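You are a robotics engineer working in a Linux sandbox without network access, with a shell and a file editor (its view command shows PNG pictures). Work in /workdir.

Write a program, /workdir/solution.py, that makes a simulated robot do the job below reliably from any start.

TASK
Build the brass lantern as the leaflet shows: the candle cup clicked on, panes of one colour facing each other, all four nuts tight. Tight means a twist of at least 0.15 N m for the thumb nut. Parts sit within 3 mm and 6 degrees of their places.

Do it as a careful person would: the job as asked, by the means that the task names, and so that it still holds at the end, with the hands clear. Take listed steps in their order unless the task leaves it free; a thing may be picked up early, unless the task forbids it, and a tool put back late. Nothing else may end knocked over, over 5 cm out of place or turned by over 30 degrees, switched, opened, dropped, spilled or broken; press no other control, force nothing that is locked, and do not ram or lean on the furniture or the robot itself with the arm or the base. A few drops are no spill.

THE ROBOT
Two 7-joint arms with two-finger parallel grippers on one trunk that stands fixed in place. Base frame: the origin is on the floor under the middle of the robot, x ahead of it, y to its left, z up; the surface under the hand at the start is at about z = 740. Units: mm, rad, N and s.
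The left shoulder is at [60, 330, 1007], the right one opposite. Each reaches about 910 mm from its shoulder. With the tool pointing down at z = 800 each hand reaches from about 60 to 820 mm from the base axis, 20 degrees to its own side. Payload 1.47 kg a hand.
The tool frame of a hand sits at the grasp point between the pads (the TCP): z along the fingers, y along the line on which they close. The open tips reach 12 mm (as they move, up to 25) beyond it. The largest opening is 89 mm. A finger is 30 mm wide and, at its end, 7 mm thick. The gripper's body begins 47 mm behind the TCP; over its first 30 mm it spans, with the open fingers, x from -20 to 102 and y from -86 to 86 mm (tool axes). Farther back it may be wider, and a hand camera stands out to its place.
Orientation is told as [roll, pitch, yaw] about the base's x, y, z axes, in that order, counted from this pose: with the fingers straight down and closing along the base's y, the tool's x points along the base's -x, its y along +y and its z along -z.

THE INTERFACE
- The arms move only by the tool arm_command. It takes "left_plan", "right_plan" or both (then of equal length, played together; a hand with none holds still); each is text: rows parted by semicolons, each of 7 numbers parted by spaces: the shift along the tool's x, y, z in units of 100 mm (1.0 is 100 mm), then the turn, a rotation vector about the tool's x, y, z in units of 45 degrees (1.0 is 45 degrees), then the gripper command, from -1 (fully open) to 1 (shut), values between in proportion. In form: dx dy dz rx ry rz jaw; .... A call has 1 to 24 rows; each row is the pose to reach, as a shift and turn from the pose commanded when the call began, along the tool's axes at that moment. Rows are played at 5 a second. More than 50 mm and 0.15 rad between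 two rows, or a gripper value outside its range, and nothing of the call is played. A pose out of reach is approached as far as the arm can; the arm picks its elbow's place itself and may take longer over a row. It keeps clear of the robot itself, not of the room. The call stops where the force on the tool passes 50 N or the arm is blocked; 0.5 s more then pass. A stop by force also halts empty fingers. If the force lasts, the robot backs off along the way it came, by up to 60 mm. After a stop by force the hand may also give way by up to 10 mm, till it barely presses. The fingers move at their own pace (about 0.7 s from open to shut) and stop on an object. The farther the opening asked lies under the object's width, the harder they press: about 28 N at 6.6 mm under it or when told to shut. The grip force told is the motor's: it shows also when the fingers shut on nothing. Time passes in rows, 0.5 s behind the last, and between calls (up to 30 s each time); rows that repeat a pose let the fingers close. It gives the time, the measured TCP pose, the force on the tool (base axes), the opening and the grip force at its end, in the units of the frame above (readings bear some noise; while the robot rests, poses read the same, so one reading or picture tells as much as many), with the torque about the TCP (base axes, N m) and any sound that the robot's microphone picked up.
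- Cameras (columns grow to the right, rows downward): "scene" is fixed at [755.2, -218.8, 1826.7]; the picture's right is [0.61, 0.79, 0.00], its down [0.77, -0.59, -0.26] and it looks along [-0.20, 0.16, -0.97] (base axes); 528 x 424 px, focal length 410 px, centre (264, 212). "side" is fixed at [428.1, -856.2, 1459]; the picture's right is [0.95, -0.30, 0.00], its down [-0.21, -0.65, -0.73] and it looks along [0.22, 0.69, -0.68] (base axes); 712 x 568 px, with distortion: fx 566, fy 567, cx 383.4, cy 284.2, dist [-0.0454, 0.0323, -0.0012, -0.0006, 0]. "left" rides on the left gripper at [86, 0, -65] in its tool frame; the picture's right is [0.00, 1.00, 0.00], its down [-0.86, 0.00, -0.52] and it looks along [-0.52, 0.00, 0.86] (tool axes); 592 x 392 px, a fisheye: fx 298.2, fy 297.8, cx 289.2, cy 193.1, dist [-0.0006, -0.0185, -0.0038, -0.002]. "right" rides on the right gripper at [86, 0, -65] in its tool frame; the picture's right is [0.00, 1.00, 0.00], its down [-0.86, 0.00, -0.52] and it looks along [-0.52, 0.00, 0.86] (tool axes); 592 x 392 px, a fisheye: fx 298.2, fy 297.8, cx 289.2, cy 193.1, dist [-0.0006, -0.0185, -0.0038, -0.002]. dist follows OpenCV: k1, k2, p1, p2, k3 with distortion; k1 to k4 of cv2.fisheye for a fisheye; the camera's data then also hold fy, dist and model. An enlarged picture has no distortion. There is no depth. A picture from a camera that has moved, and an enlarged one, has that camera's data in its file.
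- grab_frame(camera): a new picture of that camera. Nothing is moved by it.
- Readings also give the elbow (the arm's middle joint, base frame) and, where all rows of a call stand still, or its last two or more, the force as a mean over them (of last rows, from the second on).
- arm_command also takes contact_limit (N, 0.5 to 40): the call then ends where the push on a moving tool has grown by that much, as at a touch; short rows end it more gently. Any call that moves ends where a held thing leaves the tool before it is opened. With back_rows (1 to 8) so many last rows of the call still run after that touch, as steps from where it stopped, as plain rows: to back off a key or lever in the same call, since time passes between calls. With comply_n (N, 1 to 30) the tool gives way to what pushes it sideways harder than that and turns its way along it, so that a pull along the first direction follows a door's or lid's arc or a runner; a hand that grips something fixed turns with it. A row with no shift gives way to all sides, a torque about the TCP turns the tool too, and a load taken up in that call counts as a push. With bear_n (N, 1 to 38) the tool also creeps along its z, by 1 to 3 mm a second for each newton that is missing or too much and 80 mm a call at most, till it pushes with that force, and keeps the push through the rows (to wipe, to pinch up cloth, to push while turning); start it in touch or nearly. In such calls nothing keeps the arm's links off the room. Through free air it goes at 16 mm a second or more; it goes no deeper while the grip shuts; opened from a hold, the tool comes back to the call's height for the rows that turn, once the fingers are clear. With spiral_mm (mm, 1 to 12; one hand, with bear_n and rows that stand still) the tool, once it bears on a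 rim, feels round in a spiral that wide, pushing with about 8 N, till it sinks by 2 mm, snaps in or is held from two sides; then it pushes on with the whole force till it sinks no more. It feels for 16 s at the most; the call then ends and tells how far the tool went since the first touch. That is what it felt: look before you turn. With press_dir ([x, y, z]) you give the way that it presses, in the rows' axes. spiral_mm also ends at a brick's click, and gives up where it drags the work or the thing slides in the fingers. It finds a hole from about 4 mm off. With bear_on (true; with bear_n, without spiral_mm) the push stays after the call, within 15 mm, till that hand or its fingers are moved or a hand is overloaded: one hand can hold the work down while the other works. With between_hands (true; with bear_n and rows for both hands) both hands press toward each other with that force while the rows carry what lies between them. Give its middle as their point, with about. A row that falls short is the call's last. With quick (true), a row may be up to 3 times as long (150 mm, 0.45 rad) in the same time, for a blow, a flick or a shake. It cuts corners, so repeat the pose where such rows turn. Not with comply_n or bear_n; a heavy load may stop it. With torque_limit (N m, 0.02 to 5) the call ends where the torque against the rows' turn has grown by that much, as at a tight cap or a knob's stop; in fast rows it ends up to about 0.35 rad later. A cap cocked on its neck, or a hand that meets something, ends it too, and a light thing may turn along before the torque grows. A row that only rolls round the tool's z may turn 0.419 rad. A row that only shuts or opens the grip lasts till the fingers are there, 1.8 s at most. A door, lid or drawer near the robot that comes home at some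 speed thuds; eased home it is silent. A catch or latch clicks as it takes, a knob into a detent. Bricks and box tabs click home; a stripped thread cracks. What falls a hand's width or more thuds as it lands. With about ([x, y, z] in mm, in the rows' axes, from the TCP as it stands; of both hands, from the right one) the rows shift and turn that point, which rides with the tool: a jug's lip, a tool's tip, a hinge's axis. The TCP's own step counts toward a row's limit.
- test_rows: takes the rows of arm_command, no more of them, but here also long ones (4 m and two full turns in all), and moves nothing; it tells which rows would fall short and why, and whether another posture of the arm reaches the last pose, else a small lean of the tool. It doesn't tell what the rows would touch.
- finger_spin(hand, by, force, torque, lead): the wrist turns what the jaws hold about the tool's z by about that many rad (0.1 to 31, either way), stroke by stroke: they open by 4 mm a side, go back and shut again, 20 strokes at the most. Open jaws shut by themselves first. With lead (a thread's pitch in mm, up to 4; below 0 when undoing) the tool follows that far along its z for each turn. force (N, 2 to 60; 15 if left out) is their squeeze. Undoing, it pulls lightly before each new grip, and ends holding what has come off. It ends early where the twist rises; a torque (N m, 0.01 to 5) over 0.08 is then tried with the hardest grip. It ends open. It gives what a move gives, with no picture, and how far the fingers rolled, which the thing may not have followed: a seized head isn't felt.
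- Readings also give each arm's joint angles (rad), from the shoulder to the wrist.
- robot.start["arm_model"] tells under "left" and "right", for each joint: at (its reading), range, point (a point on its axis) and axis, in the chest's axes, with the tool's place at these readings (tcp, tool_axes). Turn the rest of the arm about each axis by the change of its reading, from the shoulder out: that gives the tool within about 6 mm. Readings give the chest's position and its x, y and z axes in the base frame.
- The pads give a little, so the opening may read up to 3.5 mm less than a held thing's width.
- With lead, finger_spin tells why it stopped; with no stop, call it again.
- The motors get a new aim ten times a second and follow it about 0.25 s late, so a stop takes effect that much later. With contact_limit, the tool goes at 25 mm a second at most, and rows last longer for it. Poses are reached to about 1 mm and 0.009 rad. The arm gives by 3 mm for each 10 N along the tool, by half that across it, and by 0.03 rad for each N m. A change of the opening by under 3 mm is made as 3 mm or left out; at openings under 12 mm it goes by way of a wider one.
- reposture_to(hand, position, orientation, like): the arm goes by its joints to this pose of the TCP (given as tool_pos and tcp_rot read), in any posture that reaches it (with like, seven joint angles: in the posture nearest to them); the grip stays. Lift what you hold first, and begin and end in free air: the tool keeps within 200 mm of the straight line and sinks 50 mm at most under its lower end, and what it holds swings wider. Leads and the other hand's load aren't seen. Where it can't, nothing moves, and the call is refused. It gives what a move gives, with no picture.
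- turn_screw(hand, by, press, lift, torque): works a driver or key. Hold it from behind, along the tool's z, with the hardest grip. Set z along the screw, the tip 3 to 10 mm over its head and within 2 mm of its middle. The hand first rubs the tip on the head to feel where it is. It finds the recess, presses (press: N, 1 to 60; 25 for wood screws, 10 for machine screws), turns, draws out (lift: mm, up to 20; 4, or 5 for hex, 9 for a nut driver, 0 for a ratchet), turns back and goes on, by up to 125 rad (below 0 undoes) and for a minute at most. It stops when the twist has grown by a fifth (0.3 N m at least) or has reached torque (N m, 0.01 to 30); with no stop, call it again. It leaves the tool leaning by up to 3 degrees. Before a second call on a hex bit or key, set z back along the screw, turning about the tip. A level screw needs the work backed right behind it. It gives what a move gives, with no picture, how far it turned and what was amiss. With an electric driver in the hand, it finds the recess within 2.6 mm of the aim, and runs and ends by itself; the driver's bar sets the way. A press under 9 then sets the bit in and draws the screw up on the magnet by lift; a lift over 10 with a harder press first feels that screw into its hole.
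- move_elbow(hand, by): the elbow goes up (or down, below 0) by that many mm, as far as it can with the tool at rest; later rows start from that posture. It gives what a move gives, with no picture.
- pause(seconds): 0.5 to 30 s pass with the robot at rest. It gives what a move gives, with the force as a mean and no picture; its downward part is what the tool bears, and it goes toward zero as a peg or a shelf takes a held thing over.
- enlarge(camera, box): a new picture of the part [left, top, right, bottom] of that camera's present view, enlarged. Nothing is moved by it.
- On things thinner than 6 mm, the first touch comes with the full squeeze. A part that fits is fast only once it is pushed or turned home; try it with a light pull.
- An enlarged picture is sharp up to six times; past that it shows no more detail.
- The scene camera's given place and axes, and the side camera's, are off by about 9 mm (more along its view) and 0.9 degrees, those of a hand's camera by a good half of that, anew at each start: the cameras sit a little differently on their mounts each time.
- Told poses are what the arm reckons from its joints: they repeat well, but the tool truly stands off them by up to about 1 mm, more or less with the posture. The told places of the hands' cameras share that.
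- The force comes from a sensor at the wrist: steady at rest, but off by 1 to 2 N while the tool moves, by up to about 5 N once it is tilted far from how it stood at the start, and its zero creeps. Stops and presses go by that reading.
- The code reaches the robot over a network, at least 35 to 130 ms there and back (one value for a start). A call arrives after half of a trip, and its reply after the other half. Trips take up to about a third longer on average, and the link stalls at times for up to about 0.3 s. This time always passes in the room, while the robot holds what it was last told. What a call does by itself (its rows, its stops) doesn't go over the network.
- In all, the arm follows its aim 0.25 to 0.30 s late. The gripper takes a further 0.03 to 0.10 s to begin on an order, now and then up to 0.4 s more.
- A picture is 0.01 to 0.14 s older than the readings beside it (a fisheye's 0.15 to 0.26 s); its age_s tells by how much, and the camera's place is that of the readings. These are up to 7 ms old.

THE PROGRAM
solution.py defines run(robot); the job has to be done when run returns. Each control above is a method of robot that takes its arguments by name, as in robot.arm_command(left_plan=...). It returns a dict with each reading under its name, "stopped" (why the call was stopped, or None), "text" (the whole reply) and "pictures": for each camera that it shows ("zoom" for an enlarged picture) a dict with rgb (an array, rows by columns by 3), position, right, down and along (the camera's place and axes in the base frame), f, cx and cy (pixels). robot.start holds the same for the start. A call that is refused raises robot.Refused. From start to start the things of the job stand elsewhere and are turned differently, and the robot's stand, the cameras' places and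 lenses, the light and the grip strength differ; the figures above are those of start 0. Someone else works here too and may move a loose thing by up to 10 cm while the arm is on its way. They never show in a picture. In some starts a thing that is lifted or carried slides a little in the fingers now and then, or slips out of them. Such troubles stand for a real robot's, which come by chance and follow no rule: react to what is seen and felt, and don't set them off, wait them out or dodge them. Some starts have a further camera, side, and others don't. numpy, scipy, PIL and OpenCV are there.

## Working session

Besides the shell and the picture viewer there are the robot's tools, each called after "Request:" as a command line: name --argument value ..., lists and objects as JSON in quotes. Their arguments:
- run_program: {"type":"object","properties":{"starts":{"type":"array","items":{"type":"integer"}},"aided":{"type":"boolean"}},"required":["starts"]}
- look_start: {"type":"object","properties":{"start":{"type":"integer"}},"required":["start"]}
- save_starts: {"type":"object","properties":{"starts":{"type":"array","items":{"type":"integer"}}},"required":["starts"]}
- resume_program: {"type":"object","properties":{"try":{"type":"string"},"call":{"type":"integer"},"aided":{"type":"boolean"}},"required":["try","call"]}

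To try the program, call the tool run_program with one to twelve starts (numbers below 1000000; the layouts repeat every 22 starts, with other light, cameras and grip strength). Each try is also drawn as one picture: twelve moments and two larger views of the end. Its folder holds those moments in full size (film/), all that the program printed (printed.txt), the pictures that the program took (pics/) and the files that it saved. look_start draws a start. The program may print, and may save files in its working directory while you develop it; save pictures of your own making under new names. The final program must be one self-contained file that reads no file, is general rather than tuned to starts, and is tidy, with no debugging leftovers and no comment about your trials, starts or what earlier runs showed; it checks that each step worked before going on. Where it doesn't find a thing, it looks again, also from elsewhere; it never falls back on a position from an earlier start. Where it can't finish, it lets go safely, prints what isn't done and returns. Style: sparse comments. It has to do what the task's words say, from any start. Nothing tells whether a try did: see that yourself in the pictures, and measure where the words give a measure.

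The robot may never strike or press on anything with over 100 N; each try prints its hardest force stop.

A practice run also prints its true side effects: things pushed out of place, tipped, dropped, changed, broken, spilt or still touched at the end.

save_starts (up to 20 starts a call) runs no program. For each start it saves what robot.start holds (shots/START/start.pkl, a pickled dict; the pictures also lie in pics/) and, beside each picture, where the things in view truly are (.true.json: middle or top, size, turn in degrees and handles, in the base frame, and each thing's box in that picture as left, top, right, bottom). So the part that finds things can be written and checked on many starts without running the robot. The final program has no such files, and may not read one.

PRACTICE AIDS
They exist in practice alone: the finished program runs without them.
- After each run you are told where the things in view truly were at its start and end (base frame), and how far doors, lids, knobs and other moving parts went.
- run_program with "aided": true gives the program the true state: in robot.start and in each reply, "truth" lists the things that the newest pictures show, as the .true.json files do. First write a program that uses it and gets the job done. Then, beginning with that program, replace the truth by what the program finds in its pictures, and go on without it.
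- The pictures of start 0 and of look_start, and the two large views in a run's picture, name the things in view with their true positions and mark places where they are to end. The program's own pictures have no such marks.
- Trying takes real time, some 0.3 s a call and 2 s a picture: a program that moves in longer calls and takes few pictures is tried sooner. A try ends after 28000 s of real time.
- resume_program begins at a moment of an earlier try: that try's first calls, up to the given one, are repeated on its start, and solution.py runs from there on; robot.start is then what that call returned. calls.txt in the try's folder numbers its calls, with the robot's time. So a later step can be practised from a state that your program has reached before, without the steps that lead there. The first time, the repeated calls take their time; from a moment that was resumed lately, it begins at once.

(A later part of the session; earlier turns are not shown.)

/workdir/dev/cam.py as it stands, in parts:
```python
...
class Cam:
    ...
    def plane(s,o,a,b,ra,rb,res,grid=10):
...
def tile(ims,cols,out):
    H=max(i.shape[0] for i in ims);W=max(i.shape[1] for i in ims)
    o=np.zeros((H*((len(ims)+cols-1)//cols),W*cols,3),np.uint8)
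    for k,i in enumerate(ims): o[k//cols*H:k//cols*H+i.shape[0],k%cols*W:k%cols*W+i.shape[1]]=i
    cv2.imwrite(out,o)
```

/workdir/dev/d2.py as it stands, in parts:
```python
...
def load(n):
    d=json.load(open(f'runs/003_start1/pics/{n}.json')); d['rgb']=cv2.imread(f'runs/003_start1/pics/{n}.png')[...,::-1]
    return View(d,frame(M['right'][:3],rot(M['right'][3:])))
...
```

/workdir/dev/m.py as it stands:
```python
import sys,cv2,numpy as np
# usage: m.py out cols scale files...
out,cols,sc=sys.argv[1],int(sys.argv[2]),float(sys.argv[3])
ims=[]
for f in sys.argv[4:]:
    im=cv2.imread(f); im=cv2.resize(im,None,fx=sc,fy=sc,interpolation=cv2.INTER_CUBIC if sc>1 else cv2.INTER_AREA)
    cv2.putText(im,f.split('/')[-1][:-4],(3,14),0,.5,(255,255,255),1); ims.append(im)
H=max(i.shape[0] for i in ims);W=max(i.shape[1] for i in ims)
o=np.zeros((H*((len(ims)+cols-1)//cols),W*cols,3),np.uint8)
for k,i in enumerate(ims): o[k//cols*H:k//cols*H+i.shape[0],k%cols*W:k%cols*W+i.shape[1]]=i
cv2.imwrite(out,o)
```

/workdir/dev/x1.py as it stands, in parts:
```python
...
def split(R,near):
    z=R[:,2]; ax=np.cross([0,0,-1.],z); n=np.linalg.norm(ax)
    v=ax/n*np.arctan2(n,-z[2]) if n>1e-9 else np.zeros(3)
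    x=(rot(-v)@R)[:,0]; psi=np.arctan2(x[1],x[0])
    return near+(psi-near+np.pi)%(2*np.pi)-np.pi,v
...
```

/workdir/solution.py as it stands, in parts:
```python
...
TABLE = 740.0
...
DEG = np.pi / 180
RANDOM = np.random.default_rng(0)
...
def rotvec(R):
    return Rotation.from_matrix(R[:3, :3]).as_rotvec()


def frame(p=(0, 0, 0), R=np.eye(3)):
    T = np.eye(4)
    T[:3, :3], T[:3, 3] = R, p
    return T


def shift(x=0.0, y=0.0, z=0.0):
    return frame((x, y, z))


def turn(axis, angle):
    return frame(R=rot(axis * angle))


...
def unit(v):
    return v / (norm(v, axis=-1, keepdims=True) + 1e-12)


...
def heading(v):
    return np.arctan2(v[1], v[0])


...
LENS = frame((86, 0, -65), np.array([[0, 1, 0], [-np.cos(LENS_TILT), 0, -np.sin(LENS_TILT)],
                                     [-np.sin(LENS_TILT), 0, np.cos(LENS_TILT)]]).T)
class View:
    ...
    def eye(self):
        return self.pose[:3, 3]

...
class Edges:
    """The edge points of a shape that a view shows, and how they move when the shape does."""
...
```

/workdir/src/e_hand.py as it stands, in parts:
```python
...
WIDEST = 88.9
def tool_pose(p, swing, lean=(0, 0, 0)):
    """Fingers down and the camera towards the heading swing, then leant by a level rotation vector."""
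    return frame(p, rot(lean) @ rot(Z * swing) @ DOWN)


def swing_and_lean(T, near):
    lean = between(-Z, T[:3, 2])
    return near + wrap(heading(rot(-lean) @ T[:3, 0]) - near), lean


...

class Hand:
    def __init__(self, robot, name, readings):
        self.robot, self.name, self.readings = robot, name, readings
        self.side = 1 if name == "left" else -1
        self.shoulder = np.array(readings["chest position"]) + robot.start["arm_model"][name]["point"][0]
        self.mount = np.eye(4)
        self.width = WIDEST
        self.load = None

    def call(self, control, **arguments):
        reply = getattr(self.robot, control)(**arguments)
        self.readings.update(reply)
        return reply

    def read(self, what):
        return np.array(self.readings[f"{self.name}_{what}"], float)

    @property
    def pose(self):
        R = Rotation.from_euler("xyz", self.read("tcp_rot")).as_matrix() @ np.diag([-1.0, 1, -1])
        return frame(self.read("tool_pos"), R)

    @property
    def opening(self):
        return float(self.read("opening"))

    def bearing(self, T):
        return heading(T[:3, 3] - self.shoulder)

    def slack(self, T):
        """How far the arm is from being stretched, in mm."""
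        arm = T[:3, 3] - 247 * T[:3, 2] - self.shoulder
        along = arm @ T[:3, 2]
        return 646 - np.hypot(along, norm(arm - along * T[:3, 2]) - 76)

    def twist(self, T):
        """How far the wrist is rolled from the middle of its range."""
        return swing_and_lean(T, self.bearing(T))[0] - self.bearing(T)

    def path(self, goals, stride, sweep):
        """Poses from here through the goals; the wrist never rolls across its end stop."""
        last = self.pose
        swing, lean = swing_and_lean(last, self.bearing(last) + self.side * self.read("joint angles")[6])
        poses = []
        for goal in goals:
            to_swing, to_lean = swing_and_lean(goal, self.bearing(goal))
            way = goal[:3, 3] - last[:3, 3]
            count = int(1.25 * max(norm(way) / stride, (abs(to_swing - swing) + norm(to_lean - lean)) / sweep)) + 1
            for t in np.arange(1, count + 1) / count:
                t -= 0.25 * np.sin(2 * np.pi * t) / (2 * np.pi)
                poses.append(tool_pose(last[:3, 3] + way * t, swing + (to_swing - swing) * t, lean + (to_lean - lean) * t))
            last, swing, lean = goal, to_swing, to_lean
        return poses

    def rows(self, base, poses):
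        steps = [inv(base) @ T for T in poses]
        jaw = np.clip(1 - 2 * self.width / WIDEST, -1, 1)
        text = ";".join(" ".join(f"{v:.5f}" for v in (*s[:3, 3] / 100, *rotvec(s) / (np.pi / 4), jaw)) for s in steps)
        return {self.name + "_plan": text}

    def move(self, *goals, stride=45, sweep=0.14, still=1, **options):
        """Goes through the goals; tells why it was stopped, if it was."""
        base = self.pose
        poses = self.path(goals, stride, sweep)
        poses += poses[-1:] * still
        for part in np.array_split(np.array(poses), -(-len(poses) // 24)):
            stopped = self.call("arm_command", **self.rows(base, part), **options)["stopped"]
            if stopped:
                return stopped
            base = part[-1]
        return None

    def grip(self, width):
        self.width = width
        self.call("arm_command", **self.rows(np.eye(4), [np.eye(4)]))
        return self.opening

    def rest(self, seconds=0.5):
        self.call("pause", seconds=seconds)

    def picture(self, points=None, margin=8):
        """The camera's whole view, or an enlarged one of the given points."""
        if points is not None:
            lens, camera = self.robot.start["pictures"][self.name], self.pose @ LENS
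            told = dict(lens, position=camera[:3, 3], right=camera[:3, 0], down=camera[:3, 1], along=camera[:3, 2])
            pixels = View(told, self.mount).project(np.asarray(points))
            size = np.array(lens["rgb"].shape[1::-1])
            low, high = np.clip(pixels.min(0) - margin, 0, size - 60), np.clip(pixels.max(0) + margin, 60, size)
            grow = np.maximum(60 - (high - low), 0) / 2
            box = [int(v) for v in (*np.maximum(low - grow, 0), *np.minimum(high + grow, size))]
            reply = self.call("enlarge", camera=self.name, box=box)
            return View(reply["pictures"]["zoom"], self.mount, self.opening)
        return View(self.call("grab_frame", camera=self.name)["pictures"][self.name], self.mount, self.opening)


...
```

```bash
cd /workdir && cat > dev/ortho.py <<'E'
import sys,pickle,numpy as np,cv2
sys.path.insert(0,'dev')
from cam import *
ims=[]
for n in range(20):
    s=pickle.load(open(f'shots/{n}/start.pkl','rb'))
    c=Cam(s['pictures']['scene'])
    im=c.plane([0,0,745],[0,-1,0],[-1,0,0],(-520,720),(-950,-440),2.4,grid=100)
    cv2.putText(im,str(n),(5,200),0,.8,(255,255,255),2)
    ims.append(im)
tile(ims,4,'v/a.png')
E
python3 dev/ortho.py
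```

```text
(no output)
```

View /workdir/v/a.png

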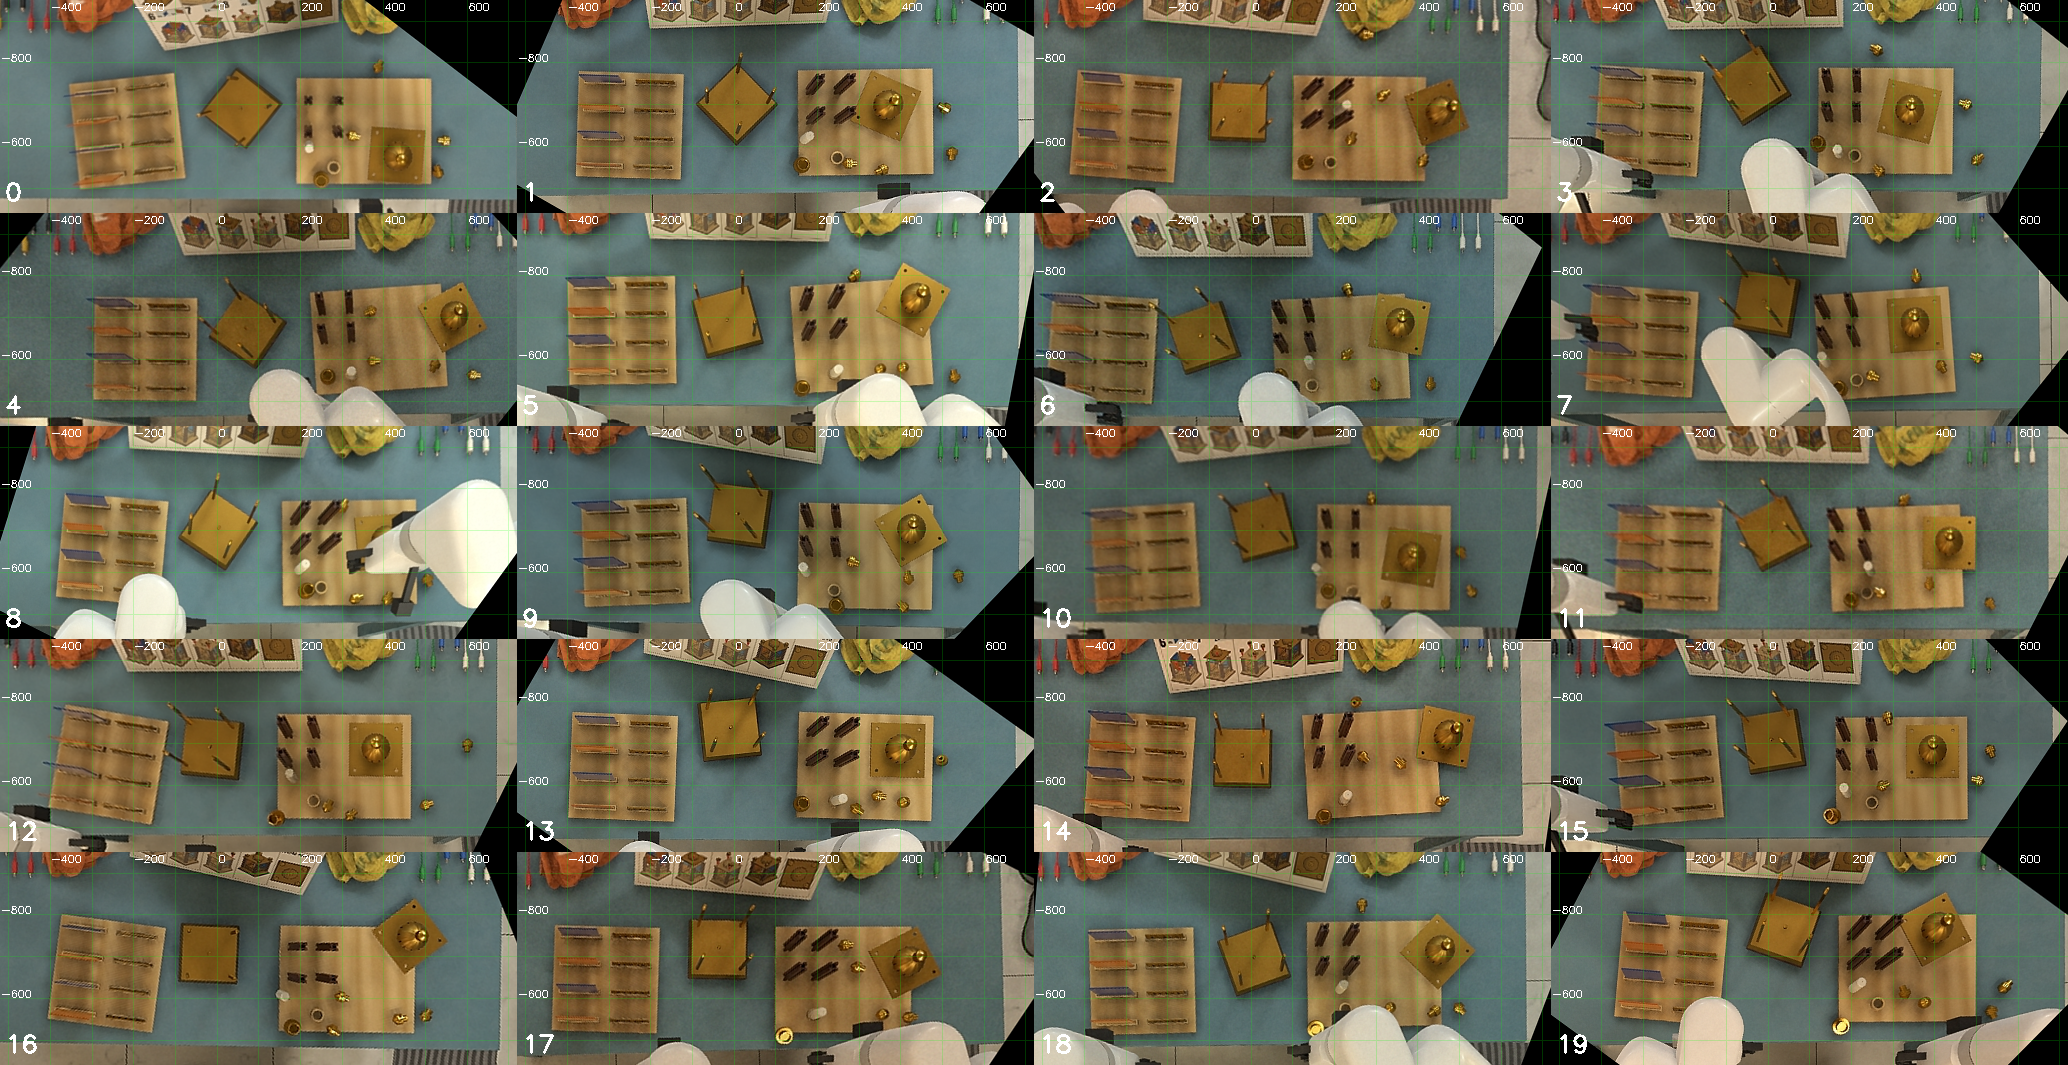

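```bash
cd /workdir && python3 - <<'E'
import re
s=open('src/e_hand.py').read()
a=s.index('class Hand:'); b=s.index('    def picture(')
new='''class Hand:
    def __init__(self, robot, name, readings):
        self.robot, self.name, self.readings = robot, name, readings
        self.side = 1 if name == "left" else -1
        self.shoulder = np.array(readings["chest position"]) + robot.start["arm_model"][name]["point"][0]
        self.mount = np.eye(4)
        self.width = WIDEST
        self.aim = self.pose

    def call(self, control, **arguments):
        reply = getattr(self.robot, control)(**arguments)
        self.readings.update(reply)
        return reply

    def read(self, what):
        return np.array(self.readings[f"{self.name}_{what}"], float)

    @property
    def pose(self):
        R = Rotation.from_euler("xyz", self.read("tcp_rot")).as_matrix() @ np.diag([-1.0, 1, -1])
        return frame(self.read("tool_pos"), R)

    @property
    def opening(self):
        return float(self.read("opening"))

    def bearing(self, T):
        return heading(T[:3, 3] - self.shoulder)

    def posture(self, T):
        """With the elbow up: the reach to spare in mm, the wrist's bend, and its roll from mid range."""
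        z = T[:3, 2]
        forearm = flange = T[:3, 3] - 247 * z - self.shoulder
        for _ in range(3):
            out = unit(forearm - (forearm @ z) * z)
            wrist = flange - 76 * out
            reach = norm(wrist)
            drop = np.arccos(min((351 ** 2 + reach ** 2 - 298 ** 2) / (702 * reach), 1)) + 12.75 * DEG
            forearm = np.cos(drop) * unit(wrist) - np.sin(drop) * unit(Z - wrist * wrist[2] / reach ** 2)
        return 649 - reach, np.arccos(forearm @ z), np.arctan2(out @ T[:3, 1], out @ T[:3, 0])

    def path(self, goals, stride, sweep):
        """Poses from here through the goals; the wrist never rolls across its end stop."""
        last = self.aim
        swing, lean = swing_and_lean(last, self.bearing(last) + self.side * self.read("joint angles")[6])
        poses = []
        for goal in goals:
            to_swing, to_lean = swing_and_lean(goal, self.bearing(goal) + self.posture(goal)[2])
            way = goal[:3, 3] - last[:3, 3]
            count = int(1.25 * max(norm(way) / stride, (abs(to_swing - swing) + norm(to_lean - lean)) / sweep)) + 1
            for t in np.arange(1, count + 1) / count:
                t -= 0.25 * np.sin(2 * np.pi * t) / (2 * np.pi)
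                poses.append(tool_pose(last[:3, 3] + way * t, swing + (to_swing - swing) * t, lean + (to_lean - lean) * t))
            last, swing, lean = goal, to_swing, to_lean
        return poses

    def rows(self, poses):
        steps = [inv(self.aim) @ T for T in poses]
        jaw = np.clip(1 - 2 * self.width / WIDEST, -1, 1)
        text = ";".join(" ".join(f"{v:.5f}" for v in (*s[:3, 3] / 100, *rotvec(s) / (np.pi / 4), jaw)) for s in steps)
        return {self.name + "_plan": text}

    def play(self, poses, **options):
        stopped = self.call("arm_command", **self.rows(poses), **options)["stopped"]
        self.aim = self.pose if stopped or "bear_n" in options or "comply_n" in options else poses[-1]
        return stopped

    def move(self, *goals, stride=45, sweep=0.14, still=1, **options):
        """Goes through the goals; tells why it was stopped, if it was."""
        poses = self.path(goals, stride, sweep)
        poses += poses[-1:] * still
        for part in np.array_split(np.array(poses), -(-len(poses) // 24)):
            stopped = self.play(part, **options)
            if stopped:
                return stopped
        return None

    def grip(self, width):
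        self.width = width
        self.play([self.aim])
        return self.opening

    def rest(self, seconds=0.5):
        self.call("pause", seconds=seconds)

'''
open('src/e_hand.py','w').write(s[:a]+new+s[b:])
E
cat > dev/dbg.py <<'E'

# ---- development hooks
import pickle as _pk, time as _tm, json as _js
_LOG=open('log.txt','w',buffering=1); _T0=_tm.time()
def log(*a): print(*a,file=_LOG)
def r1(v,n=1): return np.round(np.asarray(v,float),n).tolist()
def pstr(T): return '%s R%s'%(r1(T[:3,3]),r1(rotvec(T)/DEG))
_call=Hand.call
NCALL=[0]
def _logged(self,control,**k):
    r=_call(self,control,**k); NCALL[0]+=1
    if control in('enlarge','grab_frame'):
        return r
    extra={a:b for a,b in k.items() if not a.endswith('_plan') and a!='hand'}
    n=k.get(self.name+'_plan','').count(';')+1
    tail=[l[:400] for l in r['text'].split('\n') if not l.startswith(('time','left_','right_','chest','left joints','right joints','truth','stops so far'))]
    log('  #%d %.0fs/%.0f %s %s n%d %s -> %s F%s T%s op%s/%s q%s %s'%(NCALL[0],r.get('time',0),_tm.time()-_T0,self.name[0],control[:5],n,extra or '',r1(self.read('tool_pos')),r1(self.read('force')),r1(self.read('torque'),2),self.opening,self.read('gripper_force'),r1(self.read('joint angles')[4:]),tail or ''))
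    return r
Hand.call=_logged
def draw(view,items,others=(),name=None):
    im=view.rgb[...,::-1].copy()
    for k,(shape,pose) in enumerate(items):
        e=Edges(view,shape,pose,[o for o in others if o[0] is not shape],500)
        for u in e.pixels: cv2.circle(im,(int(u[0]*16),int(u[1]*16)),10,[(0,255,0),(255,0,255),(0,255,255)][k%3],-1,cv2.LINE_AA,4)
    if name: cv2.imwrite('d%03d_%s.jpg'%(NCALL[0],name),im,[1,92])
    return im
def truth(readings,name): return [t for t in readings['truth'] if t['name']==name]
def tpose(t): return shift(*t['centre'][:2],t['foot_top_z'][0])@turn(Z,t['yaw']*DEG)
E
cat > dev/e2.py <<'E'
def viewpoint(at, swing, raised, distance=320):
    T = tool_pose((0, 0, 0), swing * DEG) @ turn(Y, raised * DEG)
    camera = T @ LENS
    return frame(np.array([*at, TABLE]) - distance * camera[:3, 2] - camera[:3, 3], T[:3, :3])
SURVEY = {"right": [((640, -300), -100, 10), ((640, -500), -20, 31), ((650, -330), 0, 55), ((640, -400), 90, 10), ((660, -140), 30, 31), ((660, -20), -60, 15)],
          "left": [((640, 280), 100, 10), ((640, 380), 10, 31), ((650, 250), 0, 55), ((640, 280), -90, 10), ((660, 60), -30, 31)]}
def run(robot):
    rd=dict(robot.start); R=Hand(robot,'right',rd); L=Hand(robot,'left',rd)
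    pics={'left':[],'right':[]}; tr=list(robot.start['truth'])
    for h in (L,R):
        T=viewpoint(*SURVEY[h.name][0]); log(pstr(T))
        h.move(T,stride=90,sweep=.3,quick=True,still=2)
    for h in (R,L):
        for k,s in enumerate(SURVEY[h.name]):
            T=viewpoint(*s)
            if k: h.move(T,stride=90,sweep=.3,quick=True,still=2)
            log('err',r1(h.pose[:3,3]-h.aim[:3,3]),r1(rotvec(h.pose@inv(h.aim))*1000),'posture',r1(h.posture(T),2))
            r=h.call('grab_frame',camera=h.name); pics[h.name].append(r['pictures'][h.name]); tr+=r['truth']
        if h is R: h.move(tool_pose([400,-380,1020],0,-Y*.3),stride=90,sweep=.3,quick=True)
    _pk.dump((pics,tr),open('survey.pkl','wb'))
    r=robot.test_rows(**R.rows([tool_pose([700,-380,1020],0),tool_pose([800,-380,1020],0),tool_pose([600,-380,1020],2),tool_pose([600,-380,1020],3.4)])); log(r)
    r=robot.test_rows(**R.rows([tool_pose([700,-380,1020],0)])); log(r)
    for i in range(10):
        T=tool_pose([560+RANDOM.uniform(-30,30),RANDOM.uniform(-30,30),1000],RANDOM.uniform(-1,1))
        R.move(T,still=2); e=[r1(R.pose[:3,3]-R.aim[:3,3]),r1(rotvec(R.pose@inv(R.aim))*1000)]
        for dz in (15,30):
            R.move(shift(z=-dz)@T,still=1); e+=[r1(R.pose[:3,3]-R.aim[:3,3]),r1(rotvec(R.pose@inv(R.aim))*1000)]
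        log('err2',*e)
        if i==3: break
    log('real',_tm.time()-_T0)
E
cat src/*.py dev/dbg.py dev/e2.py > solution.py; python3 - <<'E'
import os; os.chdir('/workdir/v')
exec(open('/workdir/solution.py').read())
for n in SURVEY:
    for s in SURVEY[n]:
        T=viewpoint(*s); print(n,s,r1(T[:3,3]),r1((T@LENS)[:3,3]),r1(T[:3,2],2))
E
```

```text
right ((640, -300), -100, 10) [632.7, -341.7, 959.4] [619.9, -414.0, 1038.3] [-0.03, -0.17, -0.98]
right ((640, -500), -20, 31) [603.2, -486.6, 960.0] [641.0, -500.4, 1060.0] [0.48, -0.18, -0.86]
right ((650, -330), 0, 55) [524.8, -330.0, 925.1] [520.9, -330.0, 1032.8] [0.82, 0.0, -0.57]
right ((640, -400), 90, 10) [640.0, -357.7, 959.4] [640.0, -284.3, 1038.3] [0.0, 0.17, -0.98]
right ((660, -140), 30, 31) [626.1, -159.6, 960.0] [661.0, -139.4, 1060.0] [0.45, 0.26, -0.86]
right ((660, -20), -60, 15) [671.5, -39.9, 962.3] [704.6, -97.3, 1047.3] [0.13, -0.22, -0.97]
left ((640, 280), 100, 10) [632.7, 321.7, 959.4] [619.9, 394.0, 1038.3] [-0.03, 0.17, -0.98]
left ((640, 380), 10, 31) [601.5, 373.2, 960.0] [641.1, 380.2, 1060.0] [0.51, 0.09, -0.86]
left ((650, 250), 0, 55) [524.8, 250.0, 925.1] [520.9, 250.0, 1032.8] [0.82, 0.0, -0.57]
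left ((640, 280), -90, 10) [640.0, 237.7, 959.4] [640.0, 164.3, 1038.3] [0.0, -0.17, -0.98]
left ((660, 60), -30, 31) [626.1, 79.6, 960.0] [661.0, 59.4, 1060.0] [0.45, -0.26, -0.86]
```

Request:
run_program --starts '[0,2,6,12,14,17]' --aided true

```text
start 0: the program ran to its end; ended at 63 s after 37 calls; force stops 5, the hardest at 58 N; side effects: none; picture: runs/006_start0/film.png
truly, at the start (base frame, mm): lantern foot middle [699.0, -69.0, 816.0], turned 142.0 degrees; short candle middle [612.0, -229.0, 779.0], turned 161.0 degrees; corner post middle [720.0, -293.0, 804.0], turned -90.0 degrees; pierced panel middle [552.0, 132.0, 767.0], turned -84.0 degrees; orange pane middle [537.0, 251.0, 785.0], turned -84.0 degrees; corner post middle [720.0, -227.0, 804.0], turned -90.0 degrees; pierced panel middle [617.0, 139.0, 767.0], turned -84.0 degrees; blue pane middle [606.0, 259.0, 785.0], turned -84.0 degrees; corner post middle [650.0, -227.0, 804.0], turned -90.0 degrees; pierced panel middle [683.0, 146.0, 767.0], turned -84.0 degrees; orange pane middle [668.0, 265.0, 785.0], turned -84.0 degrees; corner post middle [650.0, -293.0, 804.0], turned -90.0 degrees; pierced panel middle [748.0, 154.0, 767.0], turned -84.0 degrees; blue pane middle [733.0, 273.0, 785.0], turned -84.0 degrees; domed roof middle [588.0, -437.0, 786.0], turned 176.0 degrees; candle cup middle [531.0, -258.0, 762.0], turned -16.0 degrees
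truly, at the end (base frame, mm): lantern foot middle [699.0, -69.0, 816.0], turned 142.0 degrees; short candle middle [612.0, -229.0, 779.0], turned 161.0 degrees; corner post middle [720.0, -293.0, 804.0], turned -90.0 degrees; pierced panel middle [552.0, 132.0, 767.0], turned -84.0 degrees; orange pane middle [537.0, 251.0, 785.0], turned -84.0 degrees; corner post middle [720.0, -227.0, 804.0], turned -90.0 degrees; pierced panel middle [617.0, 139.0, 767.0], turned -84.0 degrees; blue pane middle [606.0, 259.0, 785.0], turned -84.0 degrees; corner post middle [650.0, -227.0, 804.0], turned -90.0 degrees; pierced panel middle [683.0, 146.0, 767.0], turned -84.0 degrees; orange pane middle [668.0, 265.0, 785.0], turned -84.0 degrees; corner post middle [650.0, -293.0, 804.0], turned -90.0 degrees; pierced panel middle [748.0, 154.0, 767.0], turned -84.0 degrees; blue pane middle [733.0, 273.0, 785.0], turned -84.0 degrees; domed roof middle [588.0, -437.0, 786.0], turned 176.0 degrees; candle cup middle [531.0, -258.0, 762.0], turned -16.0 degrees

start 2: the program ran to its end; ended at 57 s after 37 calls; force stops 4, the hardest at 50 N; side effects: none; picture: runs/006_start2/film.png
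truly, at the start (base frame, mm): lantern foot middle [679.0, 33.0, 816.0], turned 89.0 degrees; short candle middle [685.0, -206.0, 779.0], turned 0.0 degrees; corner post middle [720.0, -193.0, 804.0], turned -90.0 degrees; pierced panel middle [539.0, 249.0, 767.0], turned -94.0 degrees; orange pane middle [546.0, 369.0, 785.0], turned -94.0 degrees; corner post middle [720.0, -127.0, 804.0], turned -90.0 degrees; pierced panel middle [605.0, 245.0, 767.0], turned -94.0 degrees; blue pane middle [615.0, 364.0, 785.0], turned -94.0 degrees; corner post middle [650.0, -127.0, 804.0], turned -90.0 degrees; pierced panel middle [671.0, 240.0, 767.0], turned -94.0 degrees; orange pane middle [677.0, 360.0, 785.0], turned -94.0 degrees; corner post middle [650.0, -193.0, 804.0], turned -90.0 degrees; pierced panel middle [737.0, 236.0, 767.0], turned -94.0 degrees; blue pane middle [743.0, 356.0, 785.0], turned -94.0 degrees; domed roof middle [686.0, -450.0, 784.0], turned -68.0 degrees; candle cup middle [560.0, -130.0, 762.0], turned -90.0 degrees
truly, at the end (base frame, mm): lantern foot middle [679.0, 33.0, 816.0], turned 89.0 degrees; short candle middle [685.0, -206.0, 779.0], turned 0.0 degrees; corner post middle [720.0, -193.0, 804.0], turned -90.0 degrees; pierced panel middle [539.0, 249.0, 767.0], turned -94.0 degrees; orange pane middle [546.0, 369.0, 785.0], turned -94.0 degrees; corner post middle [720.0, -127.0, 804.0], turned -90.0 degrees; pierced panel middle [605.0, 245.0, 767.0], turned -94.0 degrees; blue pane middle [615.0, 364.0, 785.0], turned -94.0 degrees; corner post middle [650.0, -127.0, 804.0], turned -90.0 degrees; pierced panel middle [671.0, 240.0, 767.0], turned -94.0 degrees; orange pane middle [677.0, 360.0, 785.0], turned -94.0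 degrees; corner post middle [650.0, -193.0, 804.0], turned -90.0 degrees; pierced panel middle [737.0, 236.0, 767.0], turned -94.0 degrees; blue pane middle [743.0, 356.0, 785.0], turned -94.0 degrees; domed roof middle [686.0, -450.0, 784.0], turned -68.0 degrees; candle cup middle [560.0, -130.0, 762.0], turned -90.0 degrees

start 6: the program ran to its end; ended at 64 s after 37 calls; force stops 3, the hardest at 55 N; side effects: none; picture: runs/006_start6/film.png
truly, at the start (base frame, mm): lantern foot middle [666.0, 116.0, 816.0], turned -161.0 degrees; short candle middle [601.0, -139.0, 779.0], turned 112.0 degrees; corner post middle [712.0, -139.0, 804.0], turned -87.0 degrees; pierced panel middle [537.0, 301.0, 767.0], turned -93.0 degrees; orange pane middle [542.0, 421.0, 785.0], turned -93.0 degrees; corner post middle [708.0, -73.0, 804.0], turned -87.0 degrees; pierced panel middle [603.0, 298.0, 767.0], turned -93.0 degrees; blue pane middle [611.0, 418.0, 785.0], turned -93.0 degrees; corner post middle [638.0, -77.0, 804.0], turned -87.0 degrees; pierced panel middle [669.0, 295.0, 767.0], turned -93.0 degrees; orange pane middle [673.0, 414.0, 785.0], turned -93.0 degrees; corner post middle [642.0, -143.0, 804.0], turned -87.0 degrees; pierced panel middle [735.0, 291.0, 767.0], turned -93.0 degrees; blue pane middle [739.0, 411.0, 785.0], turned -93.0 degrees; domed roof middle [700.0, -350.0, 786.0], turned 170.0 degrees; candle cup middle [573.0, -67.0, 762.0], turned 157.0 degrees
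truly, at the end (base frame, mm): lantern foot middle [666.0, 116.0, 816.0], turned -161.0 degrees; short candle middle [601.0, -139.0, 779.0], turned 112.0 degrees; corner post middle [712.0, -139.0, 804.0], turned -87.0 degrees; pierced panel middle [537.0, 301.0, 767.0], turned -93.0 degrees; orange pane middle [542.0, 421.0, 785.0], turned -93.0 degrees; corner post middle [708.0, -73.0, 804.0], turned -87.0 degrees; pierced panel middle [603.0, 298.0, 767.0], turned -93.0 degrees; blue pane middle [611.0, 418.0, 785.0], turned -93.0 degrees; corner post middle [638.0, -77.0, 804.0], turned -87.0 degrees; pierced panel middle [669.0, 295.0, 767.0], turned -93.0 degrees; orange pane middle [673.0, 414.0, 785.0], turned -93.0 degrees; corner post middle [642.0, -143.0, 804.0], turned -87.0 degrees; pierced panel middle [735.0, 291.0, 767.0], turned -93.0 degrees; blue pane middle [739.0, 411.0, 785.0], turned -93.0 degrees; domed roof middle [700.0, -350.0, 786.0], turned 170.0 degrees; candle cup middle [573.0, -67.0, 762.0], turned 157.0 degrees

start 12: the program ran to its end; ended at 60 s after 37 calls; force stops 2, the hardest at 55 N; side effects: none; picture: runs/006_start12/film.png
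truly, at the start (base frame, mm): lantern foot middle [687.0, 7.0, 816.0], turned -5.0 degrees; short candle middle [614.0, -188.0, 779.0], turned -130.0 degrees; corner post middle [720.0, -243.0, 804.0], turned -90.0 degrees; pierced panel middle [540.0, 213.0, 767.0], turned -99.0 degrees; orange pane middle [557.0, 331.0, 785.0], turned -99.0 degrees; corner post middle [720.0, -177.0, 804.0], turned -90.0 degrees; pierced panel middle [605.0, 202.0, 767.0], turned -99.0 degrees; blue pane middle [626.0, 320.0, 785.0], turned -99.0 degrees; corner post middle [650.0, -177.0, 804.0], turned -90.0 degrees; pierced panel middle [670.0, 192.0, 767.0], turned -99.0 degrees; orange pane middle [687.0, 310.0, 785.0], turned -99.0 degrees; corner post middle [650.0, -243.0, 804.0], turned -90.0 degrees; pierced panel middle [735.0, 181.0, 767.0], turned -99.0 degrees; blue pane middle [753.0, 300.0, 785.0], turned -99.0 degrees; domed roof middle [685.0, -385.0, 786.0], turned -90.0 degrees; candle cup middle [517.0, -147.0, 760.0], turned -166.0 degrees
truly, at the end (base frame, mm): lantern foot middle [687.0, 7.0, 816.0], turned -5.0 degrees; short candle middle [614.0, -188.0, 779.0], turned -130.0 degrees; corner post middle [720.0, -243.0, 804.0], turned -90.0 degrees; pierced panel middle [540.0, 213.0, 767.0], turned -99.0 degrees; orange pane middle [557.0, 331.0, 785.0], turned -99.0 degrees; corner post middle [720.0, -177.0, 804.0], turned -90.0 degrees; pierced panel middle [605.0, 202.0, 767.0], turned -99.0 degrees; blue pane middle [626.0, 320.0, 785.0], turned -99.0 degrees; corner post middle [650.0, -177.0, 804.0], turned -90.0 degrees; pierced panel middle [670.0, 192.0, 767.0], turned -99.0 degrees; orange pane middle [687.0, 310.0, 785.0], turned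 -99.0 degrees; corner post middle [650.0, -243.0, 804.0], turned -90.0 degrees; pierced panel middle [735.0, 181.0, 767.0], turned -99.0 degrees; blue pane middle [753.0, 300.0, 785.0], turned -99.0 degrees; domed roof middle [685.0, -385.0, 786.0], turned -90.0 degrees; candle cup middle [517.0, -147.0, 760.0], turned -166.0 degrees

start 14: the program ran to its end; ended at 61 s after 37 calls; force stops 4, the hardest at 54 N; side effects: none; picture: runs/006_start14/film.png
truly, at the start (base frame, mm): lantern foot middle [671.0, -1.0, 816.0], turned -2.0 degrees; short candle middle [566.0, -243.0, 779.0], turned -87.0 degrees; corner post middle [727.0, -240.0, 804.0], turned -87.0 degrees; pierced panel middle [550.0, 193.0, 767.0], turned -94.0 degrees; orange pane middle [558.0, 313.0, 785.0], turned -94.0 degrees; corner post middle [723.0, -174.0, 804.0], turned -87.0 degrees; pierced panel middle [616.0, 188.0, 767.0], turned -94.0 degrees; blue pane middle [627.0, 307.0, 785.0], turned -94.0 degrees; corner post middle [653.0, -177.0, 804.0], turned -87.0 degrees; pierced panel middle [682.0, 183.0, 767.0], turned -94.0 degrees; orange pane middle [690.0, 303.0, 785.0], turned -94.0 degrees; corner post middle [657.0, -243.0, 804.0], turned -87.0 degrees; pierced panel middle [748.0, 178.0, 767.0], turned -94.0 degrees; blue pane middle [756.0, 297.0, 785.0], turned -94.0 degrees; domed roof middle [718.0, -493.0, 784.0], turned 80.0 degrees; candle cup middle [526.0, -192.0, 762.0], turned -40.0 degrees
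truly, at the end (base frame, mm): lantern foot middle [671.0, -1.0, 816.0], turned -2.0 degrees; short candle middle [566.0, -243.0, 779.0], turned -87.0 degrees; corner post middle [727.0, -240.0, 804.0], turned -87.0 degrees; pierced panel middle [550.0, 193.0, 767.0], turned -94.0 degrees; orange pane middle [558.0, 313.0, 785.0], turned -94.0 degrees; corner post middle [723.0, -174.0, 804.0], turned -87.0 degrees; pierced panel middle [616.0, 188.0, 767.0], turned -94.0 degrees; blue pane middle [627.0, 307.0, 785.0], turned -94.0 degrees; corner post middle [653.0, -177.0, 804.0], turned -87.0 degrees; pierced panel middle [682.0, 183.0, 767.0], turned -94.0 degrees; orange pane middle [690.0, 303.0, 785.0], turned -94.0 degrees; corner post middle [657.0, -243.0, 804.0], turned -87.0 degrees; pierced panel middle [748.0, 178.0, 767.0], turned -94.0 degrees; blue pane middle [756.0, 297.0, 785.0], turned -94.0 degrees; domed roof middle [718.0, -493.0, 784.0], turned 80.0 degrees; candle cup middle [526.0, -192.0, 762.0], turned -40.0 degrees

start 17: the program ran to its end; ended at 63 s after 37 calls; force stops 2, the hardest at 58 N; side effects: none; picture: runs/006_start17/film.png
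truly, at the start (base frame, mm): lantern foot middle [720.0, 49.0, 816.0], turned 87.0 degrees; short candle middle [557.0, -172.0, 779.0], turned -92.0 degrees; corner post middle [717.0, -181.0, 804.0], turned -92.0 degrees; pierced panel middle [554.0, 262.0, 767.0], turned -93.0 degrees; orange pane middle [560.0, 382.0, 785.0], turned -93.0 degrees; corner post middle [719.0, -115.0, 804.0], turned -92.0 degrees; pierced panel middle [620.0, 259.0, 767.0], turned -93.0 degrees; blue pane middle [629.0, 378.0, 785.0], turned -93.0 degrees; corner post middle [649.0, -113.0, 804.0], turned -92.0 degrees; pierced panel middle [686.0, 255.0, 767.0], turned -93.0 degrees; orange pane middle [691.0, 375.0, 785.0], turned -93.0 degrees; corner post middle [647.0, -179.0, 804.0], turned -92.0 degrees; pierced panel middle [752.0, 251.0, 767.0], turned -93.0 degrees; blue pane middle [757.0, 371.0, 785.0], turned -93.0 degrees; domed roof middle [675.0, -391.0, 786.0], turned -155.0 degrees; candle cup middle [509.0, -101.0, 759.0], turned -172.0 degrees
truly, at the end (base frame, mm): lantern foot middle [720.0, 49.0, 816.0], turned 87.0 degrees; short candle middle [557.0, -172.0, 779.0], turned -92.0 degrees; corner post middle [717.0, -181.0, 804.0], turned -92.0 degrees; pierced panel middle [554.0, 262.0, 767.0], turned -93.0 degrees; orange pane middle [560.0, 382.0, 785.0], turned -93.0 degrees; corner post middle [719.0, -115.0, 804.0], turned -92.0 degrees; pierced panel middle [620.0, 259.0, 767.0], turned -93.0 degrees; blue pane middle [629.0, 378.0, 785.0], turned -93.0 degrees; corner post middle [649.0, -113.0, 804.0], turned -92.0 degrees; pierced panel middle [686.0, 255.0, 767.0], turned -93.0 degrees; orange pane middle [691.0, 375.0, 785.0], turned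 -93.0 degrees; corner post middle [647.0, -179.0, 804.0], turned -92.0 degrees; pierced panel middle [752.0, 251.0, 767.0], turned -93.0 degrees; blue pane middle [757.0, 371.0, 785.0], turned -93.0 degrees; domed roof middle [675.0, -391.0, 786.0], turned -155.0 degrees; candle cup middle [509.0, -101.0, 759.0], turned -172.0 degrees
```

```bash
cd /workdir; ls runs; cut -c1-700 runs/*_start0/log.txt; grep real runs/*/log.txt
```

```text
002_start1
003_start1
004_start1
005_start1
006_start0
006_start12
006_start14
006_start17
006_start2
006_start6
[632.7, 321.7, 959.4] R[-110.6, -131.8, -9.7]
  #1 6s/4 l arm_c n24 {'quick': True} -> [633.0, 321.7, 959.5] F[-0.1, 0.0, 0.2] T[0.0, -0.02, 0.0] op88.9/0.0 q[-0.0, 1.2, 1.8] 
[632.7, -341.7, 959.4] R[110.6, -131.8, 9.7]
  #2 11s/9 r arm_c n24 {'quick': True} -> [633.0, -341.6, 959.6] F[-0.1, -0.2, -0.3] T[0.02, 0.0, 0.01] op88.9/0.1 q[-0.4, 1.3, 2.0] 
err [0.3, 0.1, 0.2] [-3.1, 2.5, -0.6] posture [105.99, 1.24, -1.85]
  #4 14s/13 r arm_c n11 {'quick': True} -> [603.0, -486.9, 960.2] F[0.2, -0.2, -0.2] T[0.02, 0.01, 0.01] op88.9/0.0 q[-0.2, 0.3, 0.2] 
err [-0.2, -0.3, 0.2] [-2.4, 0.9, 1.9] posture [254.84, 0.32, -0.15]
  #6 17s/18 r arm_c n6 {'quick': True} -> [524.9, -330.1, 924.7] F[0.0, 0.0, 0.3] T[0.01, 0.04, 0.02] op88.9/0.1 q[0.0, -0.6, -0.0] 
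err [0.1, -0.1, -0.4] [2.3, 1.9, -0.3] posture [319.5, 0.14, 3.14]
  #8 20s/26 r arm_c n13 {'quick': True} -> [639.7, -357.9, 959.6] F[0.5, -0.2, -0.2] T[0.05, 0.07, 0.02] op88.9/0.1 q[0.6, 1.3, -2.0] 
err [-0.3, -0.2, 0.2] [0.5, 2.0, 4.1] posture [103.33, 1.22, 1.75]
  #10 22s/31 r arm_c n9 {'quick': True} -> [626.1, -159.9, 959.7] F[0.6, -0.2, -0.1] T[0.04, 0.07, 0.05] op88.9/0.1 q[0.7, 0.5, -0.8] 
err [-0.0, -0.3, -0.3] [-0.0, 3.5, 1.0] posture [225.31, 0.39, 0.48]
  #12 26s/37 r arm_c n12 {'quick': True} -> [671.3, -40.1, 961.6] F[0.2, 0.0, -0.1] T[0.01, 0.04, -0.01] op88.9/0.0 q[0.6, 1.5, 1.3] 
err [-0.2, -0.2, -0.7] [-2.8, -1.6, 3.6] posture [19.5, 1.44, -1.61]
  #14 29s/42 r arm_c n8 {'quick': True} -> [400.4, -380.3, 1021.3] F[0.1, -0.1, -0.1] T[0.01, 0.0, 0.01] op88.9/0.1 q[0.5, 1.1, -0.6] 
err [0.2, 0.0, 0.2] [-0.5, -0.1, -1.7] posture [104.5, 1.25, 1.88]
  #16 32s/48 l arm_c n11 {'quick': True} -> [601.8, 373.0, 960.2] F[-0.2, 0.8, 0.0] T[-0.1, -0.03, -0.07] op88.9/0.1 q[-0.2, 0.3, 0.2] 
err [0.3, -0.2, 0.2] [-0.9, 5.0, -1.9] posture [275.36, 0.31, 0.2]
  #18 34s/52 l arm_c n5 {'quick': True} -> [524.6, 250.3, 924.8] F[-0.3, 1.1, -0.4] T[-0.07, -0.08, -0.15] op88.9/0.0 q[-2.5, 0.2, 2.6] 
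err [-0.2, 0.3, -0.3] [-1.1, -0.1, -1.0] posture [339.09, 0.21, 2.31]
  #20 38s/57 l arm_c n13 {'quick': True} -> [639.8, 237.4, 959.4] F[0.2, -0.2, -0.5] T[0.02, 0.02, 0.0] op88.9/0.0 q[0.3, 1.2, -1.6] 
err [-0.2, -0.3, 0.0] [-2.5, 0.0, -2.8] posture [106.33, 1.18, -1.54]
  #22 41s/62 l arm_c n9 {'quick': True} -> [625.8, 79.7, 960.5] F[-0.2, 0.3, -0.7] T[-0.06, -0.09, -0.02] op88.9/0.1 q[0.3, 0.4, -0.3] 
err [-0.3, 0.1, 0.5] [-0.7, 3.9, -1.5] posture [202.93, 0.37, -0.23]
{'stopped': None, 'text': 'right hand would fall short: row 2, 3 (row 2: the arm is stretched; short by 72.0 mm and 0.0 rad; another posture of the arm reaches the last pose)', 'right hand would fall short': 'row 2, 3 (row 2: the arm is stretched; short by 72.0 mm and 0.0 rad; another posture of the arm reaches the last pose)', 'truth': [{'name': 'lantern foot', 'centre': [699.0, -69.0, 816.0], 'size': [140.0, 140.0, 152.0], 'yaw': 142.0, 'tilt': 0, 'foot_top_z': [740.0, 892.0]}, {'name': 'short candle', 'centre': [612.0, -229.0, 779.0], 'size': [21.0, 21.0, 60.0], 'yaw': 161.0, 'tilt': 0, 'foot_top_z': [749.0, 809.0]}, {'name': 'corner post', 'centre': [720.0, -293.0, 804.0], 'size': [18.0,
{'stopped': None, 'text': 'every row is in reach', 'every row is in reach': '', 'truth': [{'name': 'lantern foot', 'centre': [699.0, -69.0, 816.0], 'size': [140.0, 140.0, 152.0], 'yaw': 142.0, 'tilt': 0, 'foot_top_z': [740.0, 892.0]}, {'name': 'short candle', 'centre': [612.0, -229.0, 779.0], 'size': [21.0, 21.0, 60.0], 'yaw': 161.0, 'tilt': 0, 'foot_top_z': [749.0, 809.0]}, {'name': 'corner post', 'centre': [720.0, -293.0, 804.0], 'size': [18.0, 18.0, 110.0], 'yaw': -90.0, 'tilt': 0, 'foot_top_z': [749.0, 859.0]}, {'name': 'pierced panel', 'centre': [552.0, 132.0, 767.0], 'size': [88.0, 3.0, 36.0], 'yaw': -84.0,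 'tilt': 0, 'foot_top_z': [749.0, 785.0]}, {'name': 'orange pane', 'centre': [53
  #24 44s/69 r arm_c n14  -> [568.8, -14.4, 1000.0] F[0.5, -0.4, 0.1] T[0.05, 0.07, 0.02] op88.9/0.0 q[0.7, 1.5, 1.1] 
  #25 46s/70 r arm_c n2  -> [567.9, -14.0, 984.3] F[0.5, -0.2, -0.5] T[0.03, 0.07, 0.01] op88.9/0.0 q[0.7, 1.5, 1.1] 
  #26 47s/72 r arm_c n2  -> [568.2, -14.9, 969.0] F[-0.2, -2.2, 0.1] T[0.01, 0.08, -0.02] op88.9/0.1 q[0.7, 1.4, 1.1] 
err2 [0.6, -0.6, 0.0] [-2.4, 3.2, -3.5] [-0.3, -0.2, -0.7] [-2.4, 3.2, -3.5] [-0.0, -1.1, -1.0] [-1.6, -1.2, -1.5]
  #27 50s/75 r arm_c n18  -> [567.5, -22.5, 990.6] F[1.1, -3.9, -0.3] T[0.06, 0.08, 0.03] op88.9/0.0 q[0.5, 1.4, 0.2] ['stopped in row 11 (left hand): the force on the tool passed its limit at 50 N (the readings are from after the stop) (hand on the other arm); the commanded pose is now the measured one']
  #28 53s/78 r arm_c n9  -> [547.9, -3.4, 991.9] F[27.8, -20.5, 4.1] T[1.86, 1.95, -3.26] op88.9/0.1 q[0.5, 1.4, -0.4] 
  #29 54s/79 r arm_c n2  -> [549.8, -2.3, 982.9] F[25.9, -20.8, 11.3] T[2.45, 1.57, -3.06] op88.9/0.1 q[0.5, 1.3, -0.4] 
err2 [0.0, 0.0, 0.0] [-0.0, -0.0, -0.0] [16.9, -22.2, 6.9] [49.1, 34.1, -134.6] [18.8, -21.1, 12.9] [68.3, 16.7, -127.8]
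  #30 56s/81 r arm_c n9  -> [547.5, 25.4, 992.2] F[0.4, 1.0, -0.3] T[-0.11, 0.09, 0.0] op88.9/0.0 q[0.5, 1.3, 0.0] ['stopped in row 7 (left hand): the force on the tool passed its limit at 50 N (the readings are from after the stop); the commanded pose is now the measured one']
  #31 57s/84 r arm_c n4  -> [555.5, 24.4, 987.6] F[-27.9, 1.2, 7.8] T[0.65, -1.84, 2.19] op89.1/0.2 q[0.5, 1.4, 0.2] 
  #32 58s/85 r arm_c n2  -> [556.7, 25.6, 978.3] F[-30.6, 0.9, 16.6] T[0.89, -2.05, 2.19] op89.1/0.4 q[0.5, 1.3, 0.1] 
err2 [0.0, 0.0, 0.0] [0.0, 0.0, -0.0] [-10.9, 10.6, 2.6] [18.7, -28.9, 75.6] [-9.7, 11.8, 8.3] [35.4, -40.9, 77.0]
  #33 60s/87 r arm_c n12  -> [551.3, 42.7, 992.1] F[-0.9, 1.2, -0.2] T[-0.09, 0.0, -0.02] op88.9/0.0 q[0.6, 1.3, 0.4] ['stopped in row 6 (left hand): the force on the tool passed its limit at 58 N (the readings are from after the stop) (hand on the other arm); the commanded pose is now the measured one']
  #34 62s/89 r arm_c n10  -> [552.9, 48.7, 988.3] F[0.0, -2.2, -3.3] T[0.24, 0.01, 0.02] op88.9/0.0 q[0.6, 1.3, 0.8] ['stopped in row 7 (left hand): the force on the tool passed its limit at 52 N (the readings are from after the stop) (hand on the other arm); the commanded pose is now the measured one']
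  #35 63s/92 r arm_c n7  -> [554.5, 58.9, 981.4] F[-0.6, 0.5, -0.5] T[-0.02, 0.0, 0.02] op88.9/0.0 q[0.6, 1.3, 1.0] ['stopped in row 6 (right hand): the force on the tool passed its limit at 51 N (the readings are from after the stop) (hand on the other arm); the commanded pose is now the measured one']
err2 [0.0, 0.0, 0.0] [0.0, -0.0, 0.0] [0.0, 0.0, 0.0] [0.0, -0.0, 0.0] [0.0, 0.0, 0.0] [0.0, 0.0, 0.0]
real 91.56538009643555
runs/006_start0/log.txt:real 91.56538009643555
runs/006_start12/log.txt:real 80.88849782943726
runs/006_start14/log.txt:real 88.97925114631653
runs/006_start17/log.txt:real 92.01785087585449
runs/006_start2/log.txt:real 88.10767006874084
runs/006_start6/log.txt:real 92.01450800895691
```

```bash
cd /workdir
python3 dev/m.py v/a.png 3 1 $(ls runs/006_start17/pics/0[0-9][1-9]_{right,left}.png runs/006_start17/pics/0[1-9]0_{right,left}.png 2>/dev/null| sort)
```

```text
(no output)
```

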